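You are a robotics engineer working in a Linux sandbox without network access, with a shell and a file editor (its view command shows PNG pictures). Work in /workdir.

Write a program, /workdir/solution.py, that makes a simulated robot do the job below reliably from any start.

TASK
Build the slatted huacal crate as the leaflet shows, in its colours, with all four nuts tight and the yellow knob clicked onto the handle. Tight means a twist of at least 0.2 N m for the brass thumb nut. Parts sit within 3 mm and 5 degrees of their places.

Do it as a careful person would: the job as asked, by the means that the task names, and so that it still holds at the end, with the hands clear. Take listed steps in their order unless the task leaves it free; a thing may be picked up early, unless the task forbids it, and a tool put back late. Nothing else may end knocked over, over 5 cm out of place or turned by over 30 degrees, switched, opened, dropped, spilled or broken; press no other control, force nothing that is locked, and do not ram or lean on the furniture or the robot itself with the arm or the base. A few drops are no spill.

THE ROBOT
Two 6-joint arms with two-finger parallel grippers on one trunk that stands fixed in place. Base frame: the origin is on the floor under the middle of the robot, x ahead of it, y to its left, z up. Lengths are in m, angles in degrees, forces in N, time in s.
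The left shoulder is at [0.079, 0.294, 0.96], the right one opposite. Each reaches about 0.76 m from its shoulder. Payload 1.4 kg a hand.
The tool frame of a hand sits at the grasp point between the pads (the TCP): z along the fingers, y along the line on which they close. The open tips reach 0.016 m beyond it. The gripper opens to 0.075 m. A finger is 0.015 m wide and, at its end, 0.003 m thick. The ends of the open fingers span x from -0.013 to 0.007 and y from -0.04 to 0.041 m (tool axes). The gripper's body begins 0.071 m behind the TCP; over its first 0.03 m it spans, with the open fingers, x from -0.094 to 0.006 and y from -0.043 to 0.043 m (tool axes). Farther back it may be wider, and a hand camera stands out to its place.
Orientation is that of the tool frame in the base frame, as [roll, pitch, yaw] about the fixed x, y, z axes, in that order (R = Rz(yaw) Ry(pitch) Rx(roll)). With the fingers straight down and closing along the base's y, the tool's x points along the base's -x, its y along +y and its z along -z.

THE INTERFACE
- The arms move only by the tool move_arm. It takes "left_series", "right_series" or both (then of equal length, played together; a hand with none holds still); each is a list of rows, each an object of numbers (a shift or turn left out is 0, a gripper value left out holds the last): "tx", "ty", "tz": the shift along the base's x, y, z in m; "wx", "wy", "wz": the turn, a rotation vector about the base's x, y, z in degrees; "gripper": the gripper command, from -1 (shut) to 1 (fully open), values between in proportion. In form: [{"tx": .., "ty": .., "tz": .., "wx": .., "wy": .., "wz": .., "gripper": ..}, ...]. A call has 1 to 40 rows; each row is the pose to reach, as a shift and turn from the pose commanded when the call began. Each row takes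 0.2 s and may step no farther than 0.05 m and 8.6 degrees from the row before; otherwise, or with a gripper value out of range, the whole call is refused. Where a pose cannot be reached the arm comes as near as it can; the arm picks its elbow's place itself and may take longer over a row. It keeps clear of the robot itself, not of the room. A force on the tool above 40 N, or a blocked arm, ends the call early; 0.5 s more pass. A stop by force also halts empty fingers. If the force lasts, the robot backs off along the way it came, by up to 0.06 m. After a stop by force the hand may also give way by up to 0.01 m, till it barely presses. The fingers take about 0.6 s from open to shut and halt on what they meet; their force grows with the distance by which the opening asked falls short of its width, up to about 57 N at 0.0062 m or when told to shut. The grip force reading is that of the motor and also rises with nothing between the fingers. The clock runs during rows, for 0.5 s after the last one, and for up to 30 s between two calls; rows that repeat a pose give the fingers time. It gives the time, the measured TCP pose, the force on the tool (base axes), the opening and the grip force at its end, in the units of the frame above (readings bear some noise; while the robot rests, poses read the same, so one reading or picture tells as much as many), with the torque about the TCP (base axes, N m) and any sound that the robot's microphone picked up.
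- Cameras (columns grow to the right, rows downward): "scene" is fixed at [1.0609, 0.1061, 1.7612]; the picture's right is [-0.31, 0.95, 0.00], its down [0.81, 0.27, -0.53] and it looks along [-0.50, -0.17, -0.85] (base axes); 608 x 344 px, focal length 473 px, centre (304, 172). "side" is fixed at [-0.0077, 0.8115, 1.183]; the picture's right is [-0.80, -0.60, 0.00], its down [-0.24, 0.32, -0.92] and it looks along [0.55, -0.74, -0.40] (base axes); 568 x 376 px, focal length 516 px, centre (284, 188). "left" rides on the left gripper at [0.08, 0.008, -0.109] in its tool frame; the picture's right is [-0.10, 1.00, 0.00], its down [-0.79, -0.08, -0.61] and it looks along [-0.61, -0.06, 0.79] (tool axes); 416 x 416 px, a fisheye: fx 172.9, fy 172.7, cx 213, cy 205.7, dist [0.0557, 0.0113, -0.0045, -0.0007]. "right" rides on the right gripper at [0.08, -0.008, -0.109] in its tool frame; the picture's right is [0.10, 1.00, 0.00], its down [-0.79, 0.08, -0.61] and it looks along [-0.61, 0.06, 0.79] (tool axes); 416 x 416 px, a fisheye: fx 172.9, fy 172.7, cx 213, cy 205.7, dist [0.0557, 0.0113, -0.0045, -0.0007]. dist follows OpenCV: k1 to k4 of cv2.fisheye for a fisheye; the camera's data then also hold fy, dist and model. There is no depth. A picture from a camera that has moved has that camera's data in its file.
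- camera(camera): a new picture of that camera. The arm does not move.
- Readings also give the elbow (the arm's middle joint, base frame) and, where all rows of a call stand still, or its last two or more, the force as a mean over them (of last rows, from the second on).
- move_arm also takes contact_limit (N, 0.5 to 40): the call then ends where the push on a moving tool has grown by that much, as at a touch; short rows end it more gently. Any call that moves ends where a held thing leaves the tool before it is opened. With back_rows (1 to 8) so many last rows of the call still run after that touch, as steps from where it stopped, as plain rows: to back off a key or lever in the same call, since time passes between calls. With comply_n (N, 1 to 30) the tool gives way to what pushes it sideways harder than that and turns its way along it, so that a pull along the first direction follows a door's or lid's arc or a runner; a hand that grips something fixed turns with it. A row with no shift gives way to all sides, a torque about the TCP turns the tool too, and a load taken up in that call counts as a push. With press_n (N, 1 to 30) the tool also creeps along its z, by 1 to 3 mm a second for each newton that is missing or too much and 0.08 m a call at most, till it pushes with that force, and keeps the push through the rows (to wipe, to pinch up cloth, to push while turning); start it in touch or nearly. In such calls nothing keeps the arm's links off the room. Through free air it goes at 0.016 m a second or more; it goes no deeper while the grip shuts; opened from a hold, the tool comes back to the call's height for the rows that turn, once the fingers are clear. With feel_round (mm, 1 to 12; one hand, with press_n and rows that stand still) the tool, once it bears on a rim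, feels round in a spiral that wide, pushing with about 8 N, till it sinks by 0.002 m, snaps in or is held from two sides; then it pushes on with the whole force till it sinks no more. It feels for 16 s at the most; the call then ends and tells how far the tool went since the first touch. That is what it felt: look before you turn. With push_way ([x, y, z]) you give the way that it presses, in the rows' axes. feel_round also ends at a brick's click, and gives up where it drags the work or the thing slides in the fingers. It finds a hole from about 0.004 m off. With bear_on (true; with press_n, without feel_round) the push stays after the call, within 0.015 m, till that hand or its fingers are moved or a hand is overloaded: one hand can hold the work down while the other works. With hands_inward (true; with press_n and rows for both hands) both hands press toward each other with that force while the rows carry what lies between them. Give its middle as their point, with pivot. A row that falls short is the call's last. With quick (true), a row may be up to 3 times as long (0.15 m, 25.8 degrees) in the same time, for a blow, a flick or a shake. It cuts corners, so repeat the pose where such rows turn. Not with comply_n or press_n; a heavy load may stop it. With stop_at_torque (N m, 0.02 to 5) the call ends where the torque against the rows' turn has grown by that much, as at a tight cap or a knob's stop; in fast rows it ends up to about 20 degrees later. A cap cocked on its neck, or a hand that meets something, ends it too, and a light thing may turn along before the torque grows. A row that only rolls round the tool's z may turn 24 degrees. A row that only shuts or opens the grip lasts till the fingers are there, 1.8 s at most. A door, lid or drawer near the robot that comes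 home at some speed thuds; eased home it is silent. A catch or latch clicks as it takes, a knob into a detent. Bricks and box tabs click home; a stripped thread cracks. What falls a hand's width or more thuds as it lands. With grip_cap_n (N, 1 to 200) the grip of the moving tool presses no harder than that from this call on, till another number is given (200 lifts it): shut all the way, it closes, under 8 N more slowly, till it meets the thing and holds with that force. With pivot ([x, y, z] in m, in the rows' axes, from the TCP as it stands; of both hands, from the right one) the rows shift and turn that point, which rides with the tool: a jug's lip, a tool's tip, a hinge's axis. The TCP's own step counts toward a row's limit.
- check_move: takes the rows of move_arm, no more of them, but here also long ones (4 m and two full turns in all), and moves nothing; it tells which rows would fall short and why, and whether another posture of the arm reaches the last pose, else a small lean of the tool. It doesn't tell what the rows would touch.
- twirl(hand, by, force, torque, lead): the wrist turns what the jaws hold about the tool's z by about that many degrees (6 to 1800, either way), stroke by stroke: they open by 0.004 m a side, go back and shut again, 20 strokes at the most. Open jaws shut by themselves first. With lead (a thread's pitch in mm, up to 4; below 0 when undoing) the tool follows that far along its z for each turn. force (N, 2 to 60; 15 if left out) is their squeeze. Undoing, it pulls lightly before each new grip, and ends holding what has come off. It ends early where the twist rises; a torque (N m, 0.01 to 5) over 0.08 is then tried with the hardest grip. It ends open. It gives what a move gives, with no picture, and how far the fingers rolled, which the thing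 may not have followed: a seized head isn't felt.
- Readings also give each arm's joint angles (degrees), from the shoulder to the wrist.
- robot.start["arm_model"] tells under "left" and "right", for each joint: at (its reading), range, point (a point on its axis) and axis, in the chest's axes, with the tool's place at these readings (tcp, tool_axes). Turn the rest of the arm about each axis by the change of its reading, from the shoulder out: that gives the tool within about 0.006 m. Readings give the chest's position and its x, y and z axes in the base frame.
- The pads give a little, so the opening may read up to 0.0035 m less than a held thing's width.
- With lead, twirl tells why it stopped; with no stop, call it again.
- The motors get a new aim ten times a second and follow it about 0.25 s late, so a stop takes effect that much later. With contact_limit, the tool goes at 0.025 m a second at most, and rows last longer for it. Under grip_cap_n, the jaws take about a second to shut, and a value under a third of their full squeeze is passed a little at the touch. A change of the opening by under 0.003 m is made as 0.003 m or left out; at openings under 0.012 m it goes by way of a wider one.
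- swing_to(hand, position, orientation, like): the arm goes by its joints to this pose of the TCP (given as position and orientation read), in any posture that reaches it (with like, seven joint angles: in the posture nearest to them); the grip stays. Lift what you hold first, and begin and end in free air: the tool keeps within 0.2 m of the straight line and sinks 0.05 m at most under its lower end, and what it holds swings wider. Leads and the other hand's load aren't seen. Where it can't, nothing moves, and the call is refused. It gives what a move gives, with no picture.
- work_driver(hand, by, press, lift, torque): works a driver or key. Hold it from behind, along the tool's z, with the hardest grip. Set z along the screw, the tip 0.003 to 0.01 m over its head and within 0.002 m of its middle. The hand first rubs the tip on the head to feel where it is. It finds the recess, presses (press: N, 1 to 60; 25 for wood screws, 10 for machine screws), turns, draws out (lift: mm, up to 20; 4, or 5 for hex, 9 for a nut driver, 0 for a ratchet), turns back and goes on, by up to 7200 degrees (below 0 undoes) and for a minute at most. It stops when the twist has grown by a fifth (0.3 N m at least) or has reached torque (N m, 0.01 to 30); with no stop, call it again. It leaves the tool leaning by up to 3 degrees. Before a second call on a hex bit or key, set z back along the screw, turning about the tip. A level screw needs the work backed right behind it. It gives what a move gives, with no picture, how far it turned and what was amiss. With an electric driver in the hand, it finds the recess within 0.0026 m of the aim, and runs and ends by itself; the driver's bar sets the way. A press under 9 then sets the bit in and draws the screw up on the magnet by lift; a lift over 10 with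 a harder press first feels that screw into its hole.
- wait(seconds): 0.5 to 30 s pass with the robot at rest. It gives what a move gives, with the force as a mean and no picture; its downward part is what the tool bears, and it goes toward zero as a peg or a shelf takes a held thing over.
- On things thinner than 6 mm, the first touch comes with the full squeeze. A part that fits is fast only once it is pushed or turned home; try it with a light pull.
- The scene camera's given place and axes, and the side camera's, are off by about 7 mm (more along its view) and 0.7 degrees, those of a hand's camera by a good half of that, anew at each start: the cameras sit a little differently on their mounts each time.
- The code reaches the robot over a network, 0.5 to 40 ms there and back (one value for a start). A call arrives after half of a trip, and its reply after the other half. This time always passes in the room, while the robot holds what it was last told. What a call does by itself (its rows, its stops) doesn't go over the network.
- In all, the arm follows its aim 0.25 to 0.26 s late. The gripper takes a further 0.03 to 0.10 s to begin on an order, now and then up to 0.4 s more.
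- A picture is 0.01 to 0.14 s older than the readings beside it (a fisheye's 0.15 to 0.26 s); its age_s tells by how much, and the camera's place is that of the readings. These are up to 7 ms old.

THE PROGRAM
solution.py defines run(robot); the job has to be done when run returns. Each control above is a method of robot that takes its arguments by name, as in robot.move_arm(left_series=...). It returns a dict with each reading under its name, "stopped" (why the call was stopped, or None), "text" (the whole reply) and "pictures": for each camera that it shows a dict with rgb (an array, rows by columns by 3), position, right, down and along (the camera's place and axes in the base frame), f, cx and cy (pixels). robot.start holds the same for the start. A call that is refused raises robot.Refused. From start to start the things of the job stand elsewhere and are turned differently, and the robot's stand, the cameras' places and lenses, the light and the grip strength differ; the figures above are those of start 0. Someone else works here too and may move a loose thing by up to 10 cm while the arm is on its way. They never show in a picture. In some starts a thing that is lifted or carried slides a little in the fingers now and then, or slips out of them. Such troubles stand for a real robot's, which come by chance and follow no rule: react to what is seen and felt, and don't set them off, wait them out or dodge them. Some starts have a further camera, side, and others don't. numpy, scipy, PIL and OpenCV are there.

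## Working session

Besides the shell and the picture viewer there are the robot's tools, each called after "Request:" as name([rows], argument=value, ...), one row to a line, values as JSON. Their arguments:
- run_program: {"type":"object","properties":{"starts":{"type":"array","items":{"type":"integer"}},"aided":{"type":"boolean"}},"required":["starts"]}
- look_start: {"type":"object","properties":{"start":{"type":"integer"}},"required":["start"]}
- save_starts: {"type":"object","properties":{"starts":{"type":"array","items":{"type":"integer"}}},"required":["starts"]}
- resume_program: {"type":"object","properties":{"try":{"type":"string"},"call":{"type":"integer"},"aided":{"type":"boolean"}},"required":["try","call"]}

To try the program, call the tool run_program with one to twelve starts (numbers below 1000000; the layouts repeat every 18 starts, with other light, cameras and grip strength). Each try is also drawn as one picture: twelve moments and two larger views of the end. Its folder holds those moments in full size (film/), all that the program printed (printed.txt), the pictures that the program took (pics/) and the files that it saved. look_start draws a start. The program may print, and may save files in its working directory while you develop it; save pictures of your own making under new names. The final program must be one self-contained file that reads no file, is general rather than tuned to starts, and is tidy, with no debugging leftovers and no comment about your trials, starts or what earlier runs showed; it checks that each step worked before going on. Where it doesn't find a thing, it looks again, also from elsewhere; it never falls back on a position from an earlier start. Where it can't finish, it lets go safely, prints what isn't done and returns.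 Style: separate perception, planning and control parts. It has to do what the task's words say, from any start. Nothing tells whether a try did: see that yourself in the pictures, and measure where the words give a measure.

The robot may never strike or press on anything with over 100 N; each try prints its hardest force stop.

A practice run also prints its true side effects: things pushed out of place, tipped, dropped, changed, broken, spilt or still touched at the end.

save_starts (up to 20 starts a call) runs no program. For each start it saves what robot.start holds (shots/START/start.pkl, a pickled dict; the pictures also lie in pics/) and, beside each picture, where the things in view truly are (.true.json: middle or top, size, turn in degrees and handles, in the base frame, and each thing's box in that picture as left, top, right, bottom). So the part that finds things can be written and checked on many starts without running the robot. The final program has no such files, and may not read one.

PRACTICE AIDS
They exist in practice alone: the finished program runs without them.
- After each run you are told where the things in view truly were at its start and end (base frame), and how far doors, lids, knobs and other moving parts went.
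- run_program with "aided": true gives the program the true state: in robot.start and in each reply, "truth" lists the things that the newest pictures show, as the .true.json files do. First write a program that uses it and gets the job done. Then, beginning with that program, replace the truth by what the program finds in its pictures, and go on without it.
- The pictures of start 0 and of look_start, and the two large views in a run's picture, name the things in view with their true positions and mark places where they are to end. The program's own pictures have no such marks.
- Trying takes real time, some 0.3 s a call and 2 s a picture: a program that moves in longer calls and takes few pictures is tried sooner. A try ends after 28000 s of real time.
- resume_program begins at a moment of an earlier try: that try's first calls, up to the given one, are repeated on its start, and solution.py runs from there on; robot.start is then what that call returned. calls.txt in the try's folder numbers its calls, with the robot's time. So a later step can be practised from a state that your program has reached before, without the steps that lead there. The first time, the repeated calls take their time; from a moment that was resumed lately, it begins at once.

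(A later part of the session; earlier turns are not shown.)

```bash
cd /workdir; cat src/c_parts.py; cat src/a_geometry.py
```

```text
# --------------------------------------------------------------------------------------
# The parts of the kit
# --------------------------------------------------------------------------------------

COLOUR = {'table': (105, 138, 130), 'wood': (213, 188, 129), 'red': (198, 73, 71), 'white': (246, 254, 242),
          'green': (88, 170, 92), 'blue': (55, 92, 154), 'steel': (120, 125, 115), 'thread': (190, 195, 195),
          'brass': (140, 118, 38), 'yellow': (210, 190, 45), 'rod': (144, 103, 69)}

TABLE_Z = 0.74
SLAT_W, SLAT_H = 0.022, 0.014
POST_X, POST_Y, POST_R, POST_TOP, THREAD = 0.095, 0.062, 0.004, 0.127, 0.013
HOLE_R, SLAT_END = 0.0047, 0.013
DECK_TOP, DECK_H, DECK_RIM, PLANK_GAP = 0.016, 0.008, 0.011, 0.002
LUG_W, LUG_T, LUG_TOP, EYE_Z, EYE_R = 0.034, 0.014, 0.066, 0.05, 0.0068
NUT_R, NUT_H, NUT_HEAD, NUT_COLLAR_R, NUT_BORE = 0.013, 0.013, 0.008, 0.007, 0.004
PITCH, NUT_TRAVEL = 0.00125, 0.007
KNOB_R, KNOB_H, KNOB_CAP_R, KNOB_CAP_H = 0.0118, 0.0145, 0.009, 0.003
ROD_R, ROD_L, HEAD_R, HEAD_L, ROD_Z = 0.006, 0.232, 0.012, 0.016, 0.0173
REST_L, REST_W, REST_H, REST_BLOCK, REST_TOP = 0.156, 0.04, 0.004, 0.016, 0.018

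KIT = {'floor': 1, 'short': 6, 'red': 2, 'white': 2, 'green': 2, 'blue': 2, 'nut': 4, 'rod': 1, 'knob': 1, 'rest': 1}
LAYERS = ('short', 'red', 'short', 'white', 'short', 'green', 'blue')
ROUND = ('nut', 'knob')
EDGE, HOLE, GROOVE = 0, 1, 2


class Shape:
    """Solids that hide things, and the points on their edges that a camera can follow."""

    def __init__(self):
        self.boxes, self.cylinders, self.holes, self._edges = [], [], [], []

    def line(self, a, b, faces, kind=EDGE, spacing=0.005):
        a, b = np.asarray(a, float), np.asarray(b, float)
        n = max(1, round(float(norm(b - a)) / spacing))
        for t in (np.arange(n) + 0.5) / n:
            self._edges.append([*(a + t * (b - a)), *unit(b - a), *faces[0], *faces[1], kind])

    def circle(self, centre, axis, radius, kind, count):
        axis = np.asarray(axis, float)
        u = np.roll(np.abs(axis), 1)
        v = np.cross(axis, u)
        for a in (np.arange(count) + 0.5) * 2 * math.pi / count:
            out = u * math.cos(a) + v * math.sin(a)
            self._edges.append([*(centre + radius * out), *np.cross(out, axis), *axis,
                                *(axis if kind == HOLE else out), kind])

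    def box(self, centre, size, colour, edges=True):
        centre, half, e = np.asarray(centre, float), np.asarray(size) / 2, np.eye(3)
        self.boxes.append((centre, half, COLOUR[colour]))
        for i, j, k in ((0, 1, 2), (1, 2, 0), (2, 0, 1)) if edges else ():
            for sj, sk in ((1, 1), (1, -1), (-1, 1), (-1, -1)):
                middle = centre + sj * half[j] * e[j] + sk * half[k] * e[k]
                self.line(middle - half[i] * e[i], middle + half[i] * e[i], (sj * e[j], sk * e[k]))

    def cylinder(self, centre, axis, radius, length, colour, rims=(1, -1), spacing=0.005):
        centre, axis = np.asarray(centre, float), np.asarray(axis, float)
        self.cylinders.append((centre, axis, radius, length / 2, COLOUR[colour], max(2, round(length / spacing))))
        for end in rims:
            self.circle(centre + end * axis * length / 2, end * axis, radius, EDGE, 12 if radius < 0.007 else 24)

    def hole(self, centre, axis, radius):
        self.holes.append((np.asarray(centre, float), np.asarray(axis, float), radius))
        self.circle(np.asarray(centre, float), axis, radius, HOLE, 16)

    def done(self):
        self.edges = np.array(self._edges)
        self.radius = norm(self.edges[:, :3], axis=1).max()
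        return self

    def joined(self, other, T):
        """This shape and another one that is set square to it."""
        s, R = Shape(), np.rint(T[:3, :3])
        s.boxes = self.boxes + [(apply(T, c), np.abs(R) @ half, paint) for c, half, paint in other.boxes]
        s.cylinders = self.cylinders + [(apply(T, c), R @ axis, *more) for c, axis, *more in other.cylinders]
        s.holes = self.holes + [(apply(T, c), R @ axis, radius) for c, axis, radius in other.holes]
        s._edges = self._edges + [[*apply(T, e[:3]), *(e[3:12].reshape(3, 3) @ R.T).ravel(), e[12]] for e in other.edges]
        return s.done()


def slat_shape(half_span, colour, lug=False):
    s = Shape()
    s.box((0, 0, SLAT_H / 2), (2 * (half_span + SLAT_END), SLAT_W, SLAT_H), colour)
    for end in (1, -1):
        s.hole((end * half_span, 0, SLAT_H), UP, HOLE_R)
    if lug:
        s.box((0, 0, (SLAT_H + LUG_TOP) / 2), (LUG_W, LUG_T, LUG_TOP - SLAT_H), colour)
        for face in (1, -1):
            s.hole((0, face * LUG_T / 2, EYE_Z), (0, face, 0), EYE_R)
    return s.done()


def floor_shape():
    s = Shape()
    length, width = 2 * (POST_X + DECK_RIM), 2 * (POST_Y + DECK_RIM)
    s.box((0, 0, DECK_TOP - DECK_H / 2), (length, width, DECK_H), 'wood')
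    for k in (-1.5, -0.5, 0.5, 1.5):
        y = k * (width + PLANK_GAP) / 5
        s.line((-length / 2, y, DECK_TOP), (length / 2, y, DECK_TOP), (UP, UP), GROOVE, 0.008)
    shaft = POST_TOP - THREAD - DECK_TOP
    for x in (POST_X, -POST_X):
        for y in (POST_Y, -POST_Y):
            s.cylinder((x, y, DECK_TOP + shaft / 2), UP, POST_R, shaft, 'steel', ())
            s.cylinder((x, y, POST_TOP - THREAD / 2), UP, POST_R, THREAD, 'thread', (), 0.003)
    return s.done()


def nut_shape():
    s = Shape()
    s.cylinder((0, 0, NUT_H - NUT_HEAD / 2), UP, NUT_R, NUT_HEAD, 'brass')
    s.cylinder((0, 0, (NUT_H - NUT_HEAD) / 2), UP, NUT_COLLAR_R, NUT_H - NUT_HEAD, 'brass', ())
    s.hole((0, 0, NUT_H), UP, NUT_BORE)
    return s.done()


def knob_shape():
    s = Shape()
    s.cylinder((0, 0, KNOB_H / 2), UP, KNOB_R, KNOB_H, 'yellow')
    s.cylinder((0, 0, KNOB_H + KNOB_CAP_H / 2), UP, KNOB_CAP_R, KNOB_CAP_H, 'yellow', ())
    return s.done()


def rod_shape():
    """Along x, the tip ahead."""
    s = Shape()
    s.cylinder((HEAD_L / 2, 0, ROD_Z), (1, 0, 0), ROD_R, ROD_L - HEAD_L, 'rod', (1,))
    s.cylinder(((HEAD_L - ROD_L) / 2, 0, ROD_Z), (1, 0, 0), HEAD_R, HEAD_L, 'rod', spacing=0.003)
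    return s.done()


def rest_shape():
    s = Shape()
    s.box((0, 0, REST_H / 2), (REST_L, REST_W, REST_H), 'wood')
    cheek = REST_W / 2 - ROD_R - 0.001
    for x in (1, -1):
        for y in (1, -1):
            s.box((x * (REST_L - REST_BLOCK) / 2, y * (REST_W - cheek) / 2, (REST_H + REST_TOP) / 2),
                  (REST_BLOCK, cheek, REST_TOP - REST_H), 'wood')
    return s.done()


def kit_shapes():
    shapes = {colour: slat_shape(POST_X, colour) for colour in ('red', 'white', 'green')}
    shapes.update(short=slat_shape(POST_Y, 'wood'), blue=slat_shape(POST_Y, 'blue', True), floor=floor_shape(),
                  nut=nut_shape(), knob=knob_shape(), rod=rod_shape(), rest=rest_shape())
    return shapes


SHAPES = kit_shapes()


def leads(kind):
    """The points of a part that go ahead when it is fitted, and axes whose z points back along its way."""
    if kind == 'rod':
        return np.array([(ROD_L / 2, 0, ROD_Z)]), rot_y(-math.pi / 2)
    return np.array([centre * (1, 1, 0) for centre, axis, _ in SHAPES[kind].holes if axis[2]] or [np.zeros(3)]), np.eye(3)


def lead_offsets(body, goal):
    """How far a part's leading points are from where they'd be at a pose: two ways across its way, and back along it."""
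    points, axes = leads(body.kind)
    return (apply(inv(goal) @ body.pose, points) - points) @ axes
import contextlib
import functools
import itertools
import math

import cv2
import numpy as np
from numpy.linalg import inv, norm
from scipy.linalg import block_diag
from scipy.optimize import least_squares
from scipy.spatial.transform import Rotation

# --------------------------------------------------------------------------------------
# Geometry
# --------------------------------------------------------------------------------------

UP = np.array([0.0, 0.0, 1.0])


def unit(v):
    v = np.asarray(v, float)
    return v / (norm(v, axis=-1, keepdims=True) + 1e-12)


def rot(vector):
    """Rotation matrix of a rotation vector (radians)."""
    return cv2.Rodrigues(np.asarray(vector, float).reshape(3, 1))[0]


def rotvec(matrix):
    R = matrix[:3, :3]
    axis = np.array([R[2, 1] - R[1, 2], R[0, 2] - R[2, 0], R[1, 0] - R[0, 1]]) / 2
    sine, cosine = math.sqrt(axis @ axis), (R.trace() - 1) / 2
    return axis * math.atan2(sine, cosine) / (sine + 1e-15) if cosine > -0.9 else Rotation.from_matrix(R).as_rotvec()


def rot_x(a):
    return rot([a, 0.0, 0.0])


def rot_y(a):
    return rot([0.0, a, 0.0])


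def rot_z(a):
    return rot([0.0, 0.0, a])


def pose(position=(0.0, 0.0, 0.0), rotation=None):
    T = np.eye(4)
    T[:3, 3] = position
    if rotation is not None:
        T[:3, :3] = rotation
    return T


def apply(T, points):
    return np.asarray(points, float) @ T[:3, :3].T + T[:3, 3]


def shifted(T, shift):
    return pose(T[:3, 3] + shift, T[:3, :3])


def difference(A, B):
    """Shift and rotation vector, in the parent's axes, that take pose A to pose B."""
    return np.r_[B[:3, 3] - A[:3, 3], rotvec(B[:3, :3] @ A[:3, :3].T)]


def displaced(T, step):
    return pose(T[:3, 3] + step[:3], rot(step[3:]) @ T[:3, :3])


def line(A, B, distance, angle):
    """Evenly spaced poses after A up to B, no step longer than the distance or the angle."""
    step = difference(A, B)
    n = max(1, math.ceil(max(norm(step[:3]) / distance, norm(step[3:]) / angle)))
    return np.array([displaced(A, step * k / n) for k in range(1, n + 1)])


def yaw_of(T):
    return math.atan2(T[1, 0], T[0, 0])


def wrap(angle, period=2 * math.pi):
    return (angle + period / 2) % period - period / 2


def placed(states, points):
    """Where points of a thing lie in each of its states (x, y, yaw)."""
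    z = (points[:, 0] + 1j * points[:, 1]) * np.exp(1j * states[..., 2:]) + states[..., :1] + 1j * states[..., 1:2]
    return np.stack([z.real, z.imag], -1)


def hand_rotation(heading, lean=0.0, bank=0.0):
    """Fingers down, camera behind; they lean forward along the heading and bank to its left."""
    return rot_z(heading) @ rot_x(bank) @ rot_y(-lean) @ np.diag([-1.0, 1.0, -1.0])


def hand_pose(position, heading, lean=0.0):
    """The same with a position, and the angles in degrees."""
    return pose(position, hand_rotation(math.radians(heading), math.radians(lean)))
```

```bash
cd /workdir; cat src/d_vision.py
```

```text
# --------------------------------------------------------------------------------------
# Perception: cameras and fitting shapes to pictures
# --------------------------------------------------------------------------------------

LUMA = np.array([0.299, 0.587, 0.114], np.float32)


class View:
    """One picture, its lens, and the camera's pose as given and as found."""

    def __init__(self, picture):
        self.rgb = np.asarray(picture['rgb'], np.float32)
        self.focal = np.array([picture['f'], picture.get('fy', picture['f'])])
        self.centre = np.array([picture['cx'], picture['cy']]) - 0.5
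        self.dist = np.asarray(picture['dist']) if picture.get('model') == 'fisheye' else None
        u, _, vt = np.linalg.svd(np.column_stack([picture['right'], picture['down'], picture['along']]))
        self.given = pose(picture['position'], u @ vt)
        self.pose = self.given.copy()
        h, w = self.rgb.shape[:2]
        self.usable = np.zeros((h, w), np.uint8)
        self.usable[3:-3, 3:-3] = 1
        if self.dist is not None:
            v, u = np.mgrid[:h, :w]
            self.usable[np.hypot(u - self.centre[0], v - self.centre[1]) > 0.485 * w] = 0
        self._balance()

    def _balance(self):
        """Take out brightness and colour cast: the table top gets its nominal colour."""
        x, y = np.mgrid[0.25:0.8:0.01, -0.65:0.65:0.01].reshape(2, -1)
        uv = self.pixels(np.column_stack([x, y, np.full(len(x), TABLE_Z)]))
        colours = self.sample(uv)[self.sees(uv)]
        r, g, b = colours.T
        colours = colours[(g > 1.1 * r) & (b > 0.78 * g) & (b < 1.08 * g) & (g > 45)]
        gain = COLOUR['table'] / np.median(colours, 0) if len(colours) > 30 else np.ones(3)
        self.ceiling = float(252 * gain.min())
        self.rgb = np.minimum(self.rgb * gain.astype(np.float32), self.ceiling)

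    def _bend(self, theta):
        return theta * np.polyval(np.r_[self.dist[::-1], 1.0], theta * theta)

    def project(self, p):
        """Pixels of points given in the camera's frame."""
        if self.dist is None:
            return self.centre + self.focal * p[..., :2] / np.maximum(p[..., 2:], 1e-3)
        r = np.hypot(p[..., :1], p[..., 1:2]) + 1e-12
        return self.centre + self.focal * p[..., :2] * (self._bend(np.minimum(np.arctan2(r, p[..., 2:]), 1.5)) / r)

    def pixels(self, points):
        return self.project(apply(inv(self.pose), points))

    def slopes(self, p):
        """Pixels, and how they move with the points (camera's frame)."""
        uv = self.project(p)
        return uv, np.stack([(self.project(p + 1e-5 * e) - uv) / 1e-5 for e in np.eye(3)], -1)

    def rays(self, uv):
        """Directions in the base frame."""
        xy = (np.asarray(uv, float) - self.centre) / self.focal
        if self.dist is None:
            d = unit(np.concatenate([xy, np.ones_like(xy[..., :1])], -1))
        else:
            r = norm(xy, axis=-1, keepdims=True) + 1e-12
            grid = np.linspace(0, 1.5, 600)
            theta = np.interp(r, self._bend(grid), grid)
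            d = np.concatenate([xy / r * np.sin(theta), np.cos(theta)], -1)
        return d @ self.pose[:3, :3].T

    def on_plane(self, uv, z):
        d = self.rays(uv)
        return self.pose[:3, 3] + d * ((z - self.pose[2, 3]) / np.minimum(d[..., 2:], -1e-3))

    def sees(self, uv):
        h, w = self.usable.shape
        ij = np.rint(uv).astype(int)
        return self.usable[np.clip(ij[..., 1], 0, h - 1), np.clip(ij[..., 0], 0, w - 1)] > 0

    def sample(self, uv, image=None):
        image = self.rgb if image is None else image
        if not uv.size:
            return np.zeros(uv.shape[:-1] + image.shape[2:], np.float32)
        grid = np.asarray(uv, np.float32).reshape(uv.shape[0], -1, 2)
        values = cv2.remap(image, grid, None, cv2.INTER_LINEAR, borderMode=cv2.BORDER_REPLICATE)
        return values.reshape(uv.shape[:-1] + image.shape[2:])


class Body:
    """A part and where it is believed to be. Its freedoms are given in its own axes."""

    def __init__(self, kind, T, shape=None):
        self.kind, self.shape, self.pose = kind, shape or SHAPES[kind], T
        self.doubt, self.parts = np.zeros(6), []

    def may_slide(self, distance, angle):
        self.doubt = np.array([distance, distance, 0.0, 0.0, 0.0, 0.0 if self.kind in ROUND else angle])
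        return self

    @property
    def position(self):
        return self.pose[:3, 3]


def cast(origin, rays, bodies):
    """What each ray meets first: distance, a number for the face, the colour expected, the body."""
    n = len(rays)
    depth = (TABLE_Z - origin[2]) / np.minimum(rays[:, 2], -1e-3)
    face, owner = np.zeros(n, int), np.full(n, -1)
    colour = np.tile(np.array(COLOUR['table'], float), (n, 1))
    number = 0
    for index, body in enumerate(bodies):
        R, towards = body.pose[:3, :3], body.position - origin
        near = np.flatnonzero(towards @ towards - np.maximum(rays @ towards, 0) ** 2 < (body.shape.radius + 0.003) ** 2)
        if not len(near):
            continue
        o, d = -towards @ R, rays[near] @ R
        d[d == 0] = 1e-9

        def enter(hit, t, normal, side, paint):
            hit = hit & (t > 0) & (t < depth[near])
            i = near[hit]
            depth[i], face[i], owner[i] = t[hit], number + side[hit], index
            colour[i] = np.outer(0.55 + 0.45 * np.maximum(normal[hit] @ R[2], 0), paint)

        for centre, half, paint in body.shape.boxes:
            middle, spread = (centre - o) / d, half / np.abs(d)
            side = (middle - spread).argmax(1)
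            t = (middle - spread).max(1)
            number += 4
            enter(t < (middle + spread).min(1), t, -np.eye(3)[side] * np.sign(d), side, paint)
        for centre, axis, radius, half, paint, _ in body.shape.cylinders:
            oa, da = (o - centre) @ axis, d @ axis
            op, dp = o - centre - oa * axis, d - np.outer(da, axis)
            a, b = 1 - da * da + 1e-12, dp @ op
            square = b * b - a * (op @ op - radius ** 2)
            root = np.sqrt(np.maximum(square, 0))
            wall, cap = (-b - root) / a, -oa / da - half / np.abs(da)
            t, side = np.maximum(wall, cap), (cap > wall).astype(int)
            normal = np.where(side[:, None], -np.outer(np.sign(da), axis), (op + t[:, None] * dp) / radius)
            number += 4
            enter((square > 0) & (t < np.minimum((root - b) / a, -oa / da + half / np.abs(da))), t, normal, side, paint)
        for centre, axis, radius in body.shape.holes:
            offset = o + depth[near, None] * d - centre
            i = near[(owner[near] == index) & (np.abs(offset @ axis) < 1e-4) & ((offset ** 2).sum(1) < radius ** 2)]
            number += 1
            face[i] = -number
            colour[i] *= 0.25
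    return depth, face, colour, owner


def edge_points(body, eye):
    """Points (body's frame), tangents and kinds of the edges that face a camera at eye."""
    eye = apply(inv(body.pose), eye)
    e = body.shape.edges
    sight = unit(eye - e[:, :3])
    facing = np.maximum((sight * e[:, 6:9]).sum(1), (sight * e[:, 9:12]).sum(1))
    e = e[facing > np.where(e[:, 12] == EDGE, 0.05, 0.25)]
    points, tangents, kinds = [e[:, :3]], [e[:, 3:6]], [e[:, 12]]
    for centre, axis, radius, half, _, count in body.shape.cylinders:
        out = eye - centre - ((eye - centre) @ axis) * axis
        c = radius / norm(out)
        if c < 0.8:
            along = centre + np.outer((2 * np.arange(count) + 1 - count) * half / count, axis)
            for side in (1, -1):
                points.append(along + radius * (c * unit(out) + side * math.sqrt(1 - c * c) * np.cross(axis, unit(out))))
                tangents.append(np.tile(axis, (count, 1)))
                kinds.append(np.full(count, EDGE))
    return np.vstack(points), np.vstack(tangents), np.concatenate(kinds).astype(int)


class Edges:
    """The edge points of some bodies that one view should show, and where it does show them."""

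    def __init__(self, view, bodies, others=()):
        self.view, self.bodies = view, bodies
        eye = view.pose[:3, 3]
        parts = [edge_points(b, eye) for b in bodies]
        self.owner = np.concatenate([np.full(len(p[0]), i) for i, p in enumerate(parts)])
        self.local, self.tangent, self.kind = (np.concatenate([p[k] for p in parts]) for k in range(3))
        self._keep(view.sees(view.pixels(self.points())))
        uv, normal = self._in_picture()
        probes = uv[:, None] + np.array([0, -0.7, 0.7, -2.8, 2.8])[:, None] * normal[:, None]
        depth, face, colour, owner = cast(eye, view.rays(probes).reshape(-1, 3), list(bodies) + list(others))
        depth, face, colour, owner = depth.reshape(-1, 5), face.reshape(-1, 5), colour.reshape(-1, 5, 3), owner.reshape(-1, 5)
        self.outer = owner[:, 1] != owner[:, 2]
        self.before, self.after = np.minimum(colour[:, 1], view.ceiling), np.minimum(colour[:, 2], view.ceiling)
        crowded = (face[:, 1] != face[:, 3]) | (face[:, 2] != face[:, 4])
        self.weight = np.where(self.kind == HOLE, 1.5, np.where(crowded, 0.35, 1.0))
        sight = self.points() - eye
        slant = np.maximum(norm(np.cross(unit(sight), self._turned(self.tangent)), axis=1, keepdims=True), 0.2)
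        hidden = ((norm(sight, axis=1, keepdims=True) - depth[:, :3]) * slant > (0.0015, 0.008, 0.008)).any(1)
        plain = (norm(self.after - self.before, axis=1) > 25) | (self.kind == GROOVE)
        self._keep(plain & ~hidden & view.sees(probes[:, 3]) & view.sees(probes[:, 4]))

    def _keep(self, chosen):
        for name in ('owner', 'local', 'tangent', 'kind', 'before', 'after', 'weight', 'outer'):
            if hasattr(self, name):
                setattr(self, name, getattr(self, name)[chosen])

    def _turned(self, vectors):
        return np.einsum('nij,nj->ni', np.array([b.pose[:3, :3] for b in self.bodies])[self.owner], vectors)

    def points(self):
        return self._turned(self.local) + np.array([b.position for b in self.bodies])[self.owner]

    def _in_picture(self):
        points = self.points()
        uv = self.view.pixels(points)
        along = unit(self.view.pixels(points + 1e-4 * self._turned(self.tangent)) - uv)
        return uv, along[:, ::-1] * (-1, 1)

    def search(self, reach):
        """Look up to reach pixels to each side of every point for the expected change of colour."""
        uv, self.normal = self._in_picture()
        self.target, self.found = uv, np.zeros(len(uv), bool)
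        if not len(uv):
            return
        offsets = np.arange(-math.ceil(reach) - 2.5, math.ceil(reach) + 2.6, 0.5)
        line = uv[:, None] + offsets[:, None] * self.normal[:, None]
        aside = 0.7 * (self.normal[:, ::-1] * (1, -1))[:, None]
        profile = sum(self.view.sample(line + k * aside) for k in (-1, 0, 1)) / 3
        change = self.after - self.before
        size = norm(change, axis=1, keepdims=True) + 1e-6
        step = profile[:, 5:-3] - profile[:, 3:-5] + 0.5 * (profile[:, 6:-2] - profile[:, 2:-6])
        response = (step * (change / size)[:, None]).sum(2) / (1.2 * size)
        luma = profile @ LUMA
        valley = (np.minimum(luma[:, :-8] + luma[:, 1:-7], luma[:, 8:] + luma[:, 7:-1]) / 2
                  - (luma[:, 3:-5] + 2 * luma[:, 4:-4] + luma[:, 5:-3]) / 4)
        groove = self.kind == GROOVE
        response[groove] = valley[groove] / 60
        offsets = offsets[5:-5]
        middle = response[:, 1:-1]
        peak = (middle >= response[:, :-2]) & (middle > response[:, 2:]) & self.view.sees(line[:, 5:-5])
        score = np.where(peak & (middle > 0.2), np.minimum(middle, 1.0) * np.exp(-0.7 * (offsets / reach) ** 2), 0)
        best, rows = score.argmax(1), np.arange(len(uv))
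        a, b, c = (response[rows, best + k] for k in range(3))
        shift = offsets[best] + 0.25 * (a - c) / np.minimum(a - 2 * b + c, -1e-6)
        self.found = score[rows, best] > 0
        self.target = uv + np.where(self.found, shift, 0)[:, None] * self.normal

    def equations(self):
        """Misfits in pixels, and their slopes by the camera's and the owner's own six freedoms."""
        view, T = self.view, self.view.pose
        p = apply(inv(T), self.points())
        uv, slopes = view.slopes(p)
        g = np.einsum('ni,nij->nj', self.normal, slopes)
        turns = np.array([b.pose[:3, :3] for b in self.bodies])[self.owner]
        h = np.einsum('nj,nji->ni', g @ T[:3, :3].T, turns)
        misfit = ((uv - self.target) * self.normal).sum(1)
        return misfit, np.hstack([-g, np.cross(g, p), h, np.cross(self.local, h)])

    def agreement(self, tolerance=1.0):
        """For each body: how many of its points fit, and how many should be seen."""
        good = self.found & (np.abs(self.equations()[0]) < tolerance)
        return (np.bincount(self.owner, good, len(self.bodies)), np.bincount(self.owner, None, len(self.bodies)))


class Outline(Edges):
    """Only the outline: brass in the shade of the hand shows nothing within it."""

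    def __init__(self, view, bodies, others=()):
        super().__init__(view, bodies, others)
        self._keep(self.outer)


def own_step(A, B):
    """The step in A's own axes that takes it to B."""
    return difference(np.eye(4), inv(A) @ B)


def fit_views(views, shown, camera_spread, reaches, others=(), edge_type=Edges):
    """Move the cameras (within their covariance) and the bodies (within their doubts) till the edges meet the pictures."""
    bodies = list(dict.fromkeys(body for group in shown for body in group))
    movers = list(views) + bodies
    priors = [m.pose.copy() for m in movers]
    spread = block_diag(camera_spread, *(np.diag(b.doubt ** 2) for b in bodies))
    free = np.flatnonzero(np.diag(spread) > 0)
    stiffness = np.linalg.inv(spread[np.ix_(free, free)])
    for round_, reach in enumerate(reaches):
        if round_ in (0, len(reaches) - 2):
            edges = [edge_type(view, group, others) for view, group in zip(views, shown)]
        for e in edges:
            e.search(reach)
        for scale in (0.6 * reach, 0.35 * reach, 0.3 * reach):
            information, pull = np.zeros_like(spread), np.zeros(len(spread))
            for k, e in enumerate(edges):
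                misfit, slopes = e.equations()
                weight = e.found * e.weight / (1 + (misfit / scale) ** 2) ** 2 / 0.7 ** 2
                for i, body in enumerate(e.bodies):
                    own = e.owner == i
                    at = (6 * np.array([[k], [movers.index(body)]]) + np.arange(6)).ravel()
                    information[np.ix_(at, at)] += slopes[own].T @ (slopes[own] * weight[own, None])
                    pull[at] += slopes[own].T @ (weight * misfit)[own]
            strayed = np.concatenate([own_step(p, m.pose) for p, m in zip(priors, movers)])[free]
            step = np.zeros(len(spread))
            step[free] = -np.linalg.solve(information[np.ix_(free, free)] + stiffness, pull[free] + stiffness @ strayed)
            for mover, s in zip(movers, step.reshape(-1, 6)):
                mover.pose = mover.pose @ pose(s[:3], rot(s[3:]))
    return edges


def fit(view, bodies, camera_doubt=(0, 0), reaches=(5, 3, 2, 1.5), others=(), edge_type=Edges):
    """The same for one view, whose camera is in doubt by a distance and an angle."""
    return fit_views([view], [bodies], np.diag(np.repeat(camera_doubt, 3) ** 2.0), reaches, others, edge_type)[0]


# --------------------------------------------------------------------------------------
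# Perception: the hand in its own camera
# --------------------------------------------------------------------------------------

# A finger's outline (mm, from its pad): down its back, round the tip, up its inner edge.
FINGER_OUTLINE = np.array([(7.9, 19.0, -44.9), (8.0, 11.0, -26.3), (7.8, 6.3, -14.4), (7.6, 2.8, 6.2), (7.7, 1.7, 11.2),
                           (6.3, 0.8, 14.0), (4.3, 0.3, 15.1), (-5.0, 0.1, 14.8), (-18.0, -0.1, -1.3),
                           (-55.9, 2.4, -44.2)]) / 1000
FINGER_ROOT = np.array([(-90, 2, -62), (8, 3, -66), (9, 23.5, -66), (9, 23.5, -56)]) / 1000


def fingers(points, opening):
    """The points of one finger, on both fingers."""
    return [(points + (0, opening / 2, 0)) * (1, side, 1) for side in (1, -1)]


class FingerEdges(Edges):
    """The dark fingers against whatever lies behind them."""

    def __init__(self, view, bodies, others=()):
        self.view, self.bodies = view, bodies
        edges = bodies[0].shape.edges
        self.local, self.tangent, self.kind = edges[:, :3], edges[:, 3:6], edges[:, 12].astype(int)
        self.owner, self.weight = np.zeros(len(edges), int), np.ones(len(edges))
        self.before, self.after = np.full((len(edges), 3), 45.0), np.full((len(edges), 3), 95.0)


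def camera_mount(view, tool, opening):
    """The camera's true pose on the hand, from where its picture shows the open fingers."""
    shape = Shape()
    for outline, order in zip(fingers(FINGER_OUTLINE, opening), (1, -1)):
        for a, b in zip(outline[::order], outline[::order][1:]):
            shape.line(a, b, (UP, UP), spacing=0.0015)
    hand = Body('fingers', tool, shape.done())
    fit(view, [hand], (0.003, 0.005), (9, 7, 5, 3, 2, 1.5), edge_type=FingerEdges)
    return inv(tool) @ view.pose


def hide_gripper(view, tool, opening):
    """Mark the part of a hand camera's picture that the gripper covers."""
    mask = np.zeros_like(view.usable)
    palm = [(0.008, y, -0.054) for y in np.linspace(-0.045, 0.045, 7)] + [(0.03, 0.07, -0.16), (0.03, -0.07, -0.16)]
    for outline in fingers(np.vstack([FINGER_OUTLINE, FINGER_ROOT]), opening) + [np.array(palm)]:
        cv2.fillPoly(mask, [np.rint(view.pixels(apply(tool, outline))).astype(np.int32)], 1)
    view.usable[cv2.dilate(mask, np.ones((5, 5))) > 0] = 0
```

View /workdir/tmp/a.png

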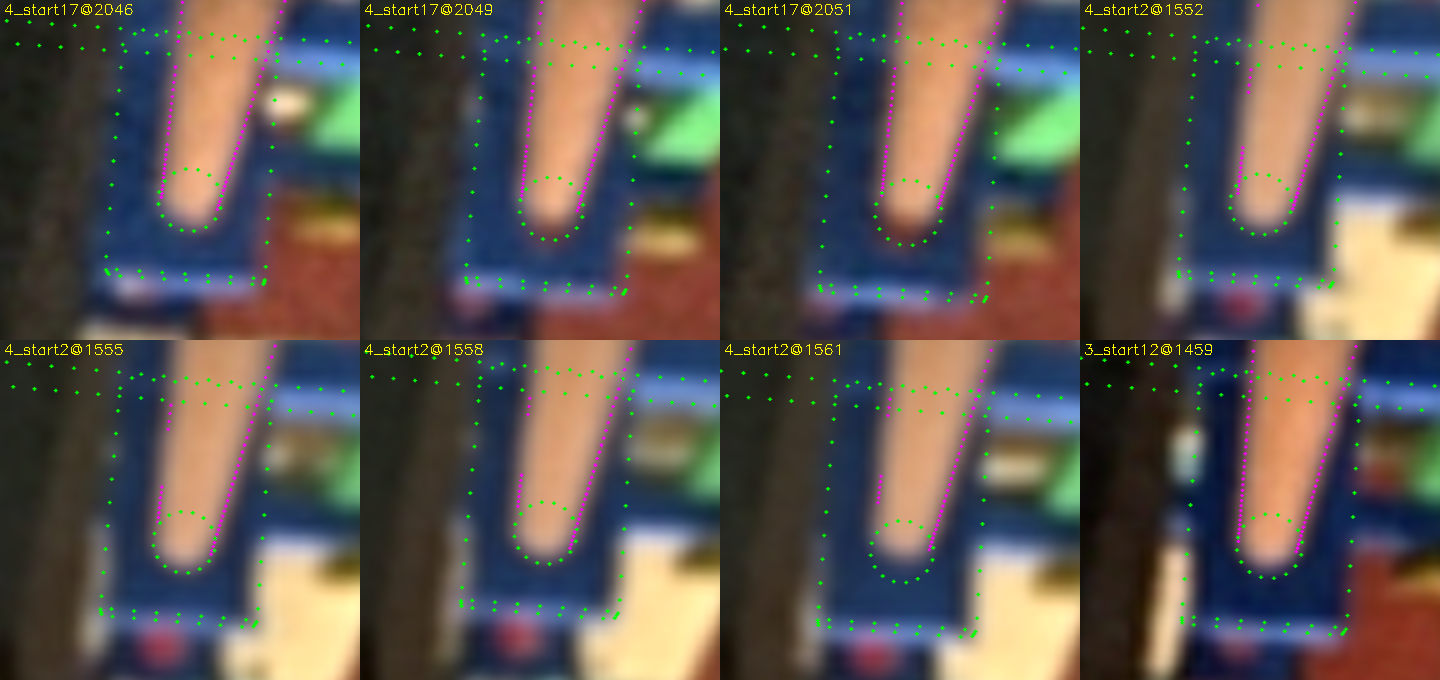

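```bash
cd /workdir; cat tmp/b7.py; echo ------; cat tmp/b6.py; echo -----; cat tmp/bench.py; echo ----; cat tmp/replay.py; echo; cat exp/base.py exp/run2.py
```

```text
exec(open('/workdir/tmp/bench.py').read())
ims=[]
for run,n in (('024_start17',2046),('024_start17',2049),('024_start17',2051),('024_start2',1552),('024_start2',1555),('024_start2',1558),('024_start2',1561),('023_start12',1459)):
    R=Run(run); l=R.at(n); sc,h,focus=R.setup(l); v=sc.look(h,focus); rod=h.load[0][0]
    c=v.pixels(apply(rod.pose,(ROD_L/2,0,ROD_Z))); box=np.rint(np.r_[c-(18,20),c+(18,14)])
    E=Edges(v,[rod],[sc.crate]); E.search(1.5); v.rgb=v.rgb*1.5; im=draw(v,E,10,box)
    pl=min(sc.crate.place_of('blue'),key=lambda T:norm((sc.crate.pose@T)[:3,3]-v.pose[:3,3])); wire(im,v,Body('blue',sc.crate.pose@pl),10,box,(0,255,0))
    cv2.putText(im,run[2:]+'@%d'%n,(3,14),0,.5,(0,255,255),1); ims.append(im)
    print(n,[(t['centre'],t['tilt']) for t in R.things(n,'wooden')],apply(rod.pose,(0,0,ROD_Z))[2].round(4),np.degrees(rod.pose[2,0]).round(1))
mont(ims,'/workdir/tmp/a.png',4,1)
------
exec(open('/workdir/tmp/bench.py').read())
class BlueEdges(Edges):
    def __init__(self, view, bodies, others=()):
        super().__init__(view, bodies, others)
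        way = np.sign((self.after - self.before) @ (-0.5, -0.5, 1.0))
        self._keep(self.outer)
        inner = cast_owner = None
def blueness(c): return c@np.array((-.5,-.5,1.))
class Blue(Edges):
    def __init__(self, view, bodies, others=()):
        super().__init__(view, bodies, others)
        self._keep(self.outer)
        self.after = np.outer(np.sign(blueness(self.after - self.before)), (-16, -16, 32)); self.before = 0*self.after; self.weight[:] = 1
fa=Scene._fit_all
def mk(yawd,pos):
    def _fit_all(self, view, bodies, load, focus):
        ms=Body.may_slide
        Crate.may_slide=lambda s,d,a: ms(s,pos,yawd)
        r=fa(self,view,bodies,load,focus); del Crate.may_slide; return r
    return _fit_all
ims=[]
for run,cnt in (('024_start17',4),('024_start2',6),('023_start2',1),('023_start3',5),('023_start5',5),('023_start7',2),('023_start12',3)):
    R=Run(run); ls=[l for l in R.looks if 'insert_rod' in l['chain'] and l['load']][:cnt]; rows={l['n']:[] for l in ls}
    for name,yawd,pos,lug in (('old',.05,.005,0),('fix',.003,.003,0),('lug',.003,.003,1)):
        Scene._fit_all=mk(yawd,pos); st=None
        for l in ls:
            sc,h,focus=R.setup(l)
            if st: sc.crate.pose=st[1].copy(); h.model.drift=st[2].copy(); h.carry([(h.load[0][0],st[0])])
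            v=sc.look(h,focus); rod=h.load[0][0]
            seat=min(ROD_SEATS,key=lambda s:norm(rotvec(inv(sc.crate.pose@s)@rod.pose)))
            note=''
            if lug:
                pl=min(sc.crate.place_of('blue'),key=lambda T:norm((sc.crate.pose@T)[:3,3]-v.pose[:3,3]))
                s=Shape(); s.box((0,0,(SLAT_H+LUG_TOP)/2),(LUG_W,LUG_T,LUG_TOP-SLAT_H),'blue'); b=Body('blue',sc.crate.pose@pl,s.done()); b.doubt=np.array([.004,0,.003,0,0,0]); b0=b.pose.copy()
                b=Body('blue',b0.copy()); b.doubt=np.array([.004,0,.003,0,0,0])
                E=fit(v,[b],(0,0),(4,2.5,1.5,1.5),[rod],Blue); m,n=E.agreement(); d=b.position-b0[:3,3]; note='%d/%d %s'%(m[0],n[0],(own_step(b0,b.pose)[:3]*1e3).round(1))
                h.correct(pose(-d))
                if l in ls[:1]+ls[2:3]: v.rgb=v.rgb*1.5; ims.append(draw(v,E,4,(165,195,245,265)))
            st=(h.hold,sc.crate.pose.copy(),h.model.drift.copy())
            mine=lead_offsets(rod,sc.crate.pose@seat)[0]-(ROD_L-HEAD_L)*UP
            tr=R.things(l['n'],'wooden')[0]; tc=R.things(l['n'],'huacal')[0]
            C=pose((*tc['centre'][:2],TABLE_Z),rot_z(np.radians(tc['yaw']))); C=C if C[:3,0]@sc.crate.pose[:3,0]>0 else C@HALF_TURN
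            Rr=rot_z(np.radians(tr['yaw']-90))@rot_y(np.radians(tr['tilt']-90)); T=pose(tr['centre'],Rr)@pose((0,0,-ROD_Z)); t=Body('rod',T)
            true=lead_offsets(t,C@seat)[0]-(ROD_L-HEAD_L)*UP
            rows[l['n']].append('%s %s %s'%(name,((mine-true)*1e3).round(1),note))
    for n,r in rows.items(): print(run[2:],n,' | '.join(r))
mont(ims,'/workdir/tmp/a.png',5,1)
-----
exec(open('/workdir/tmp/dev.py').read())
def log(*a): pass
class Run:
    def __init__(s,run):
        s.run=run; s.looks=pickle.load(open(f'/workdir/bench/{run}/looks.pkl','rb')); s.pics={}; s.truth={}
        f=open(f'/workdir/runs/{run}/log.pkl','rb')
        while True:
            try: n,name,kw,r=pickle.load(f)
            except EOFError: break
            if name=='camera': s.pics[n]=r['pictures']; s.truth[n]=r.get('truth')
    def camera(s,camera):
        p=dict(s.pics[s.n][camera]); p['rgb']=cv2.imdecode(p['png'],1); return {'pictures':{camera:p}}
    def at(s,n): return next(l for l in s.looks if l['n']==n)
    def setup(s,l):
        sc=Scene([Body(k,T.copy()) for k,T in l['bodies']],None,None)
        for k,T in l['parts']: sc.crate.add(k,shifted(T,(DECK_TOP-.015)*UP*s.run.startswith('023')))
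        h=Hand.__new__(Hand); h.robot,h.side,h.model=s,l['side'],ArmModel(l['side']); h.model.set_errors(l['errors']); h.model.drift=l['drift'].copy()
        h.mount,h.reading=l['mount'],l['reading']; h.load=[(sc.bodies[i],T.copy()) for i,T in l['load']]; s.n=l['n']; h.carry(h.load)
        return sc,h,(sc.bodies[l['focus']] if l['focus'] is not None else None)
    def series(s,name):
        out=[]; last=None
        for l in s.looks:
            if name in l['chain'] and l['load']:
                if l['chain'][1]==name or last is None: out.append([])
                out[-1].append(l); last=l
            else: last=None
        return out
    def things(s,n,name): return [t for t in s.truth[n] if t['name'].startswith(name)]
STARTS=(2,3,5,7,10,12,13,16,17)
----
"""replay a run with its own solution.py; record the state before each look"""
import os,sys,pickle,time
os.environ.setdefault('OPENBLAS_NUM_THREADS','1')
import cv2, numpy as np
run=sys.argv[1]; d=f'/workdir/bench/{run}'; os.makedirs(d,exist_ok=True); os.chdir(d)
f=open(f'/workdir/runs/{run}/log.pkl','rb')
class End(BaseException): pass
def nxt():
    try: n,name,kw,r=pickle.load(f)
    except EOFError: raise End()
    for p in r.get('pictures',{}).values(): p['rgb']=cv2.imdecode(p.pop('png'),1)
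    return name,r
class Robot:
    class Refused(Exception): pass
    def __init__(s): s.start=nxt()[1]; s.n=0
    def __getattr__(s,name):
        def call(**kw):
            k,r=nxt(); s.n+=1
            if k!=name: print('diverged',s.n,k,name); raise End()
            return r
        return call
G={'__name__':'sol'}; exec(compile(open(f'/workdir/runs/{run}/solution.py').read(),'sol','exec'),G)
G['Rec']=lambda r:r; G['dump_state']=lambda *a:None
out=[]; look=G['Scene'].look
def rec(self,hand,focus=None):
    B=self.bodies; fr=sys._getframe(1); chain=[]
    while fr and len(chain)<6: chain.append(fr.f_code.co_name); fr=fr.f_back
    out.append(dict(n=hand.robot.n+1,side=hand.side,focus=B.index(focus) if focus in B else None,errors=hand.model.errors.copy(),drift=hand.model.drift.copy(),mount=hand.mount,
        reading={k:v for k,v in hand.reading.items() if k not in('pictures','text','truth')},load=[(B.index(b),T.copy()) for b,T in hand.load],bodies=[(b.kind,b.pose.copy()) for b in B],parts=list(self.crate.parts),chain=chain))
    v=look(self,hand,focus); out[-1].update(after=(hand.tool,self.crate.pose.copy(),[b.pose.copy() for b,_ in hand.load])); return v
G['Scene'].look=rec
try: G['run'](Robot())
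except End: pass
pickle.dump(out,open('looks.pkl','wb')); print(run,len(out),out[-1]['n'],time.process_time())


import pickle, time, os
np.set_printoptions(precision=4, suppress=True, linewidth=170)
class Rec:
    """development recorder"""
    def __init__(self, robot):
        self._r=robot; self.start=robot.start; self.Refused=robot.Refused; self.n=0
        self.f=open('log.pkl','wb'); self._put('start',{},robot.start)
    def _put(self,name,kw,r):
        r=dict(r); r['pictures']={c:dict({k:v for k,v in p.items() if k!='rgb'},png=cv2.imencode('.png',p['rgb'])[1]) for c,p in r.get('pictures',{}).items()}
        pickle.dump((self.n,name,kw,r),self.f); self.f.flush()
    def __getattr__(self,name):
        fn=getattr(self._r,name)
        def call(**kw):
            r=fn(**kw); self.n+=1; self._put(name,kw,r); return r
        return call

_logf=open('dev.txt','w')
def log(*a): print(*a,file=_logf); _logf.flush()

import traceback, glob
exec_src=None
def dump_state(job, robot):
    sc = job.scene; B = sc.bodies
    d = dict(hands=[dict(errors=h.model.errors, drift=h.model.drift, lag=h.lag, mount=h.mount, aim=h.aim, reading={k: v for k, v in h.reading.items() if k != 'pictures'},
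                         grasp=h.grasp, shut=h.shut, load=[(B.index(b), T) for b, T in h.load]) for h in job.hands],
             bodies=[(b.kind, b.pose) for b in B], parts=sc.crate.parts, table=np.packbits(sc.table), clutter=np.packbits(sc.clutter),
             away=[h.side for h in job.worker.away],
             extra={k: v for k, v in vars(job).items() if k not in ('hands', 'scene', 'worker')})
    pickle.dump(d, open('state_%d.pkl' % robot.n, 'wb'))
def load_state(robot, path):
    d = pickle.load(open(path, 'rb')); hands = []
    un = lambda a: np.unpackbits(a).reshape(MAP_SIZE) > 0
    sc = Scene([Body(k, T) for k, T in d['bodies']], un(d['table']), un(d['clutter']))
    for k, T in d['parts']: sc.crate.add(k, T)
    for side, s in zip(('left', 'right'), d['hands']):
        h = Hand.__new__(Hand); h.robot, h.side, h.model = robot, side, ArmModel(side)
        h.model.set_errors(s['errors']); h.model.drift = s['drift']; h.lag, h.mount, h.aim, h.reading = s['lag'], s['mount'], s['aim'], s['reading']
        h.load = [(sc.bodies[i], T) for i, T in s['load']]; h.grasp = s.get('grasp'); h.shut = s.get('shut', bool(h.load)); hands.append(h)
    job = Job(hands, sc); job.worker.away = [h for h in hands if h.side in d['away']]
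    vars(job).update(d['extra'])
    return job
_run, _step = run, Job.step
def step(job):
    robot = job.hands[0].robot
    dump_state(job, robot); log('== step call', robot.n, 'cpu', round(time.process_time()), 't', max(h.reading['time_s'] for h in job.hands))
    Job.last = job
    if robot.n > MAXCALLS: return False
    return _step(job)
Job.step = step
def run(robot):
    robot = Rec(robot)
    try:
        if robot.start['time_s'] > 1:
            robot.n = RESUME[1]; job = load_state(robot, '/workdir/runs/%s/state_%d.pkl' % RESUME)
            job.work(robot.Refused); job.finish(robot.Refused); print('left:', [name for name, _ in job.tasks()][:1])
        else:
            _run(robot)
    except Exception:
        log(traceback.format_exc()); print(traceback.format_exc()[-400:])
    job = Job.last; dump_state(job, robot); log('== end call', robot.n); print('calls', robot.n)
    robot.camera(camera='scene')
```

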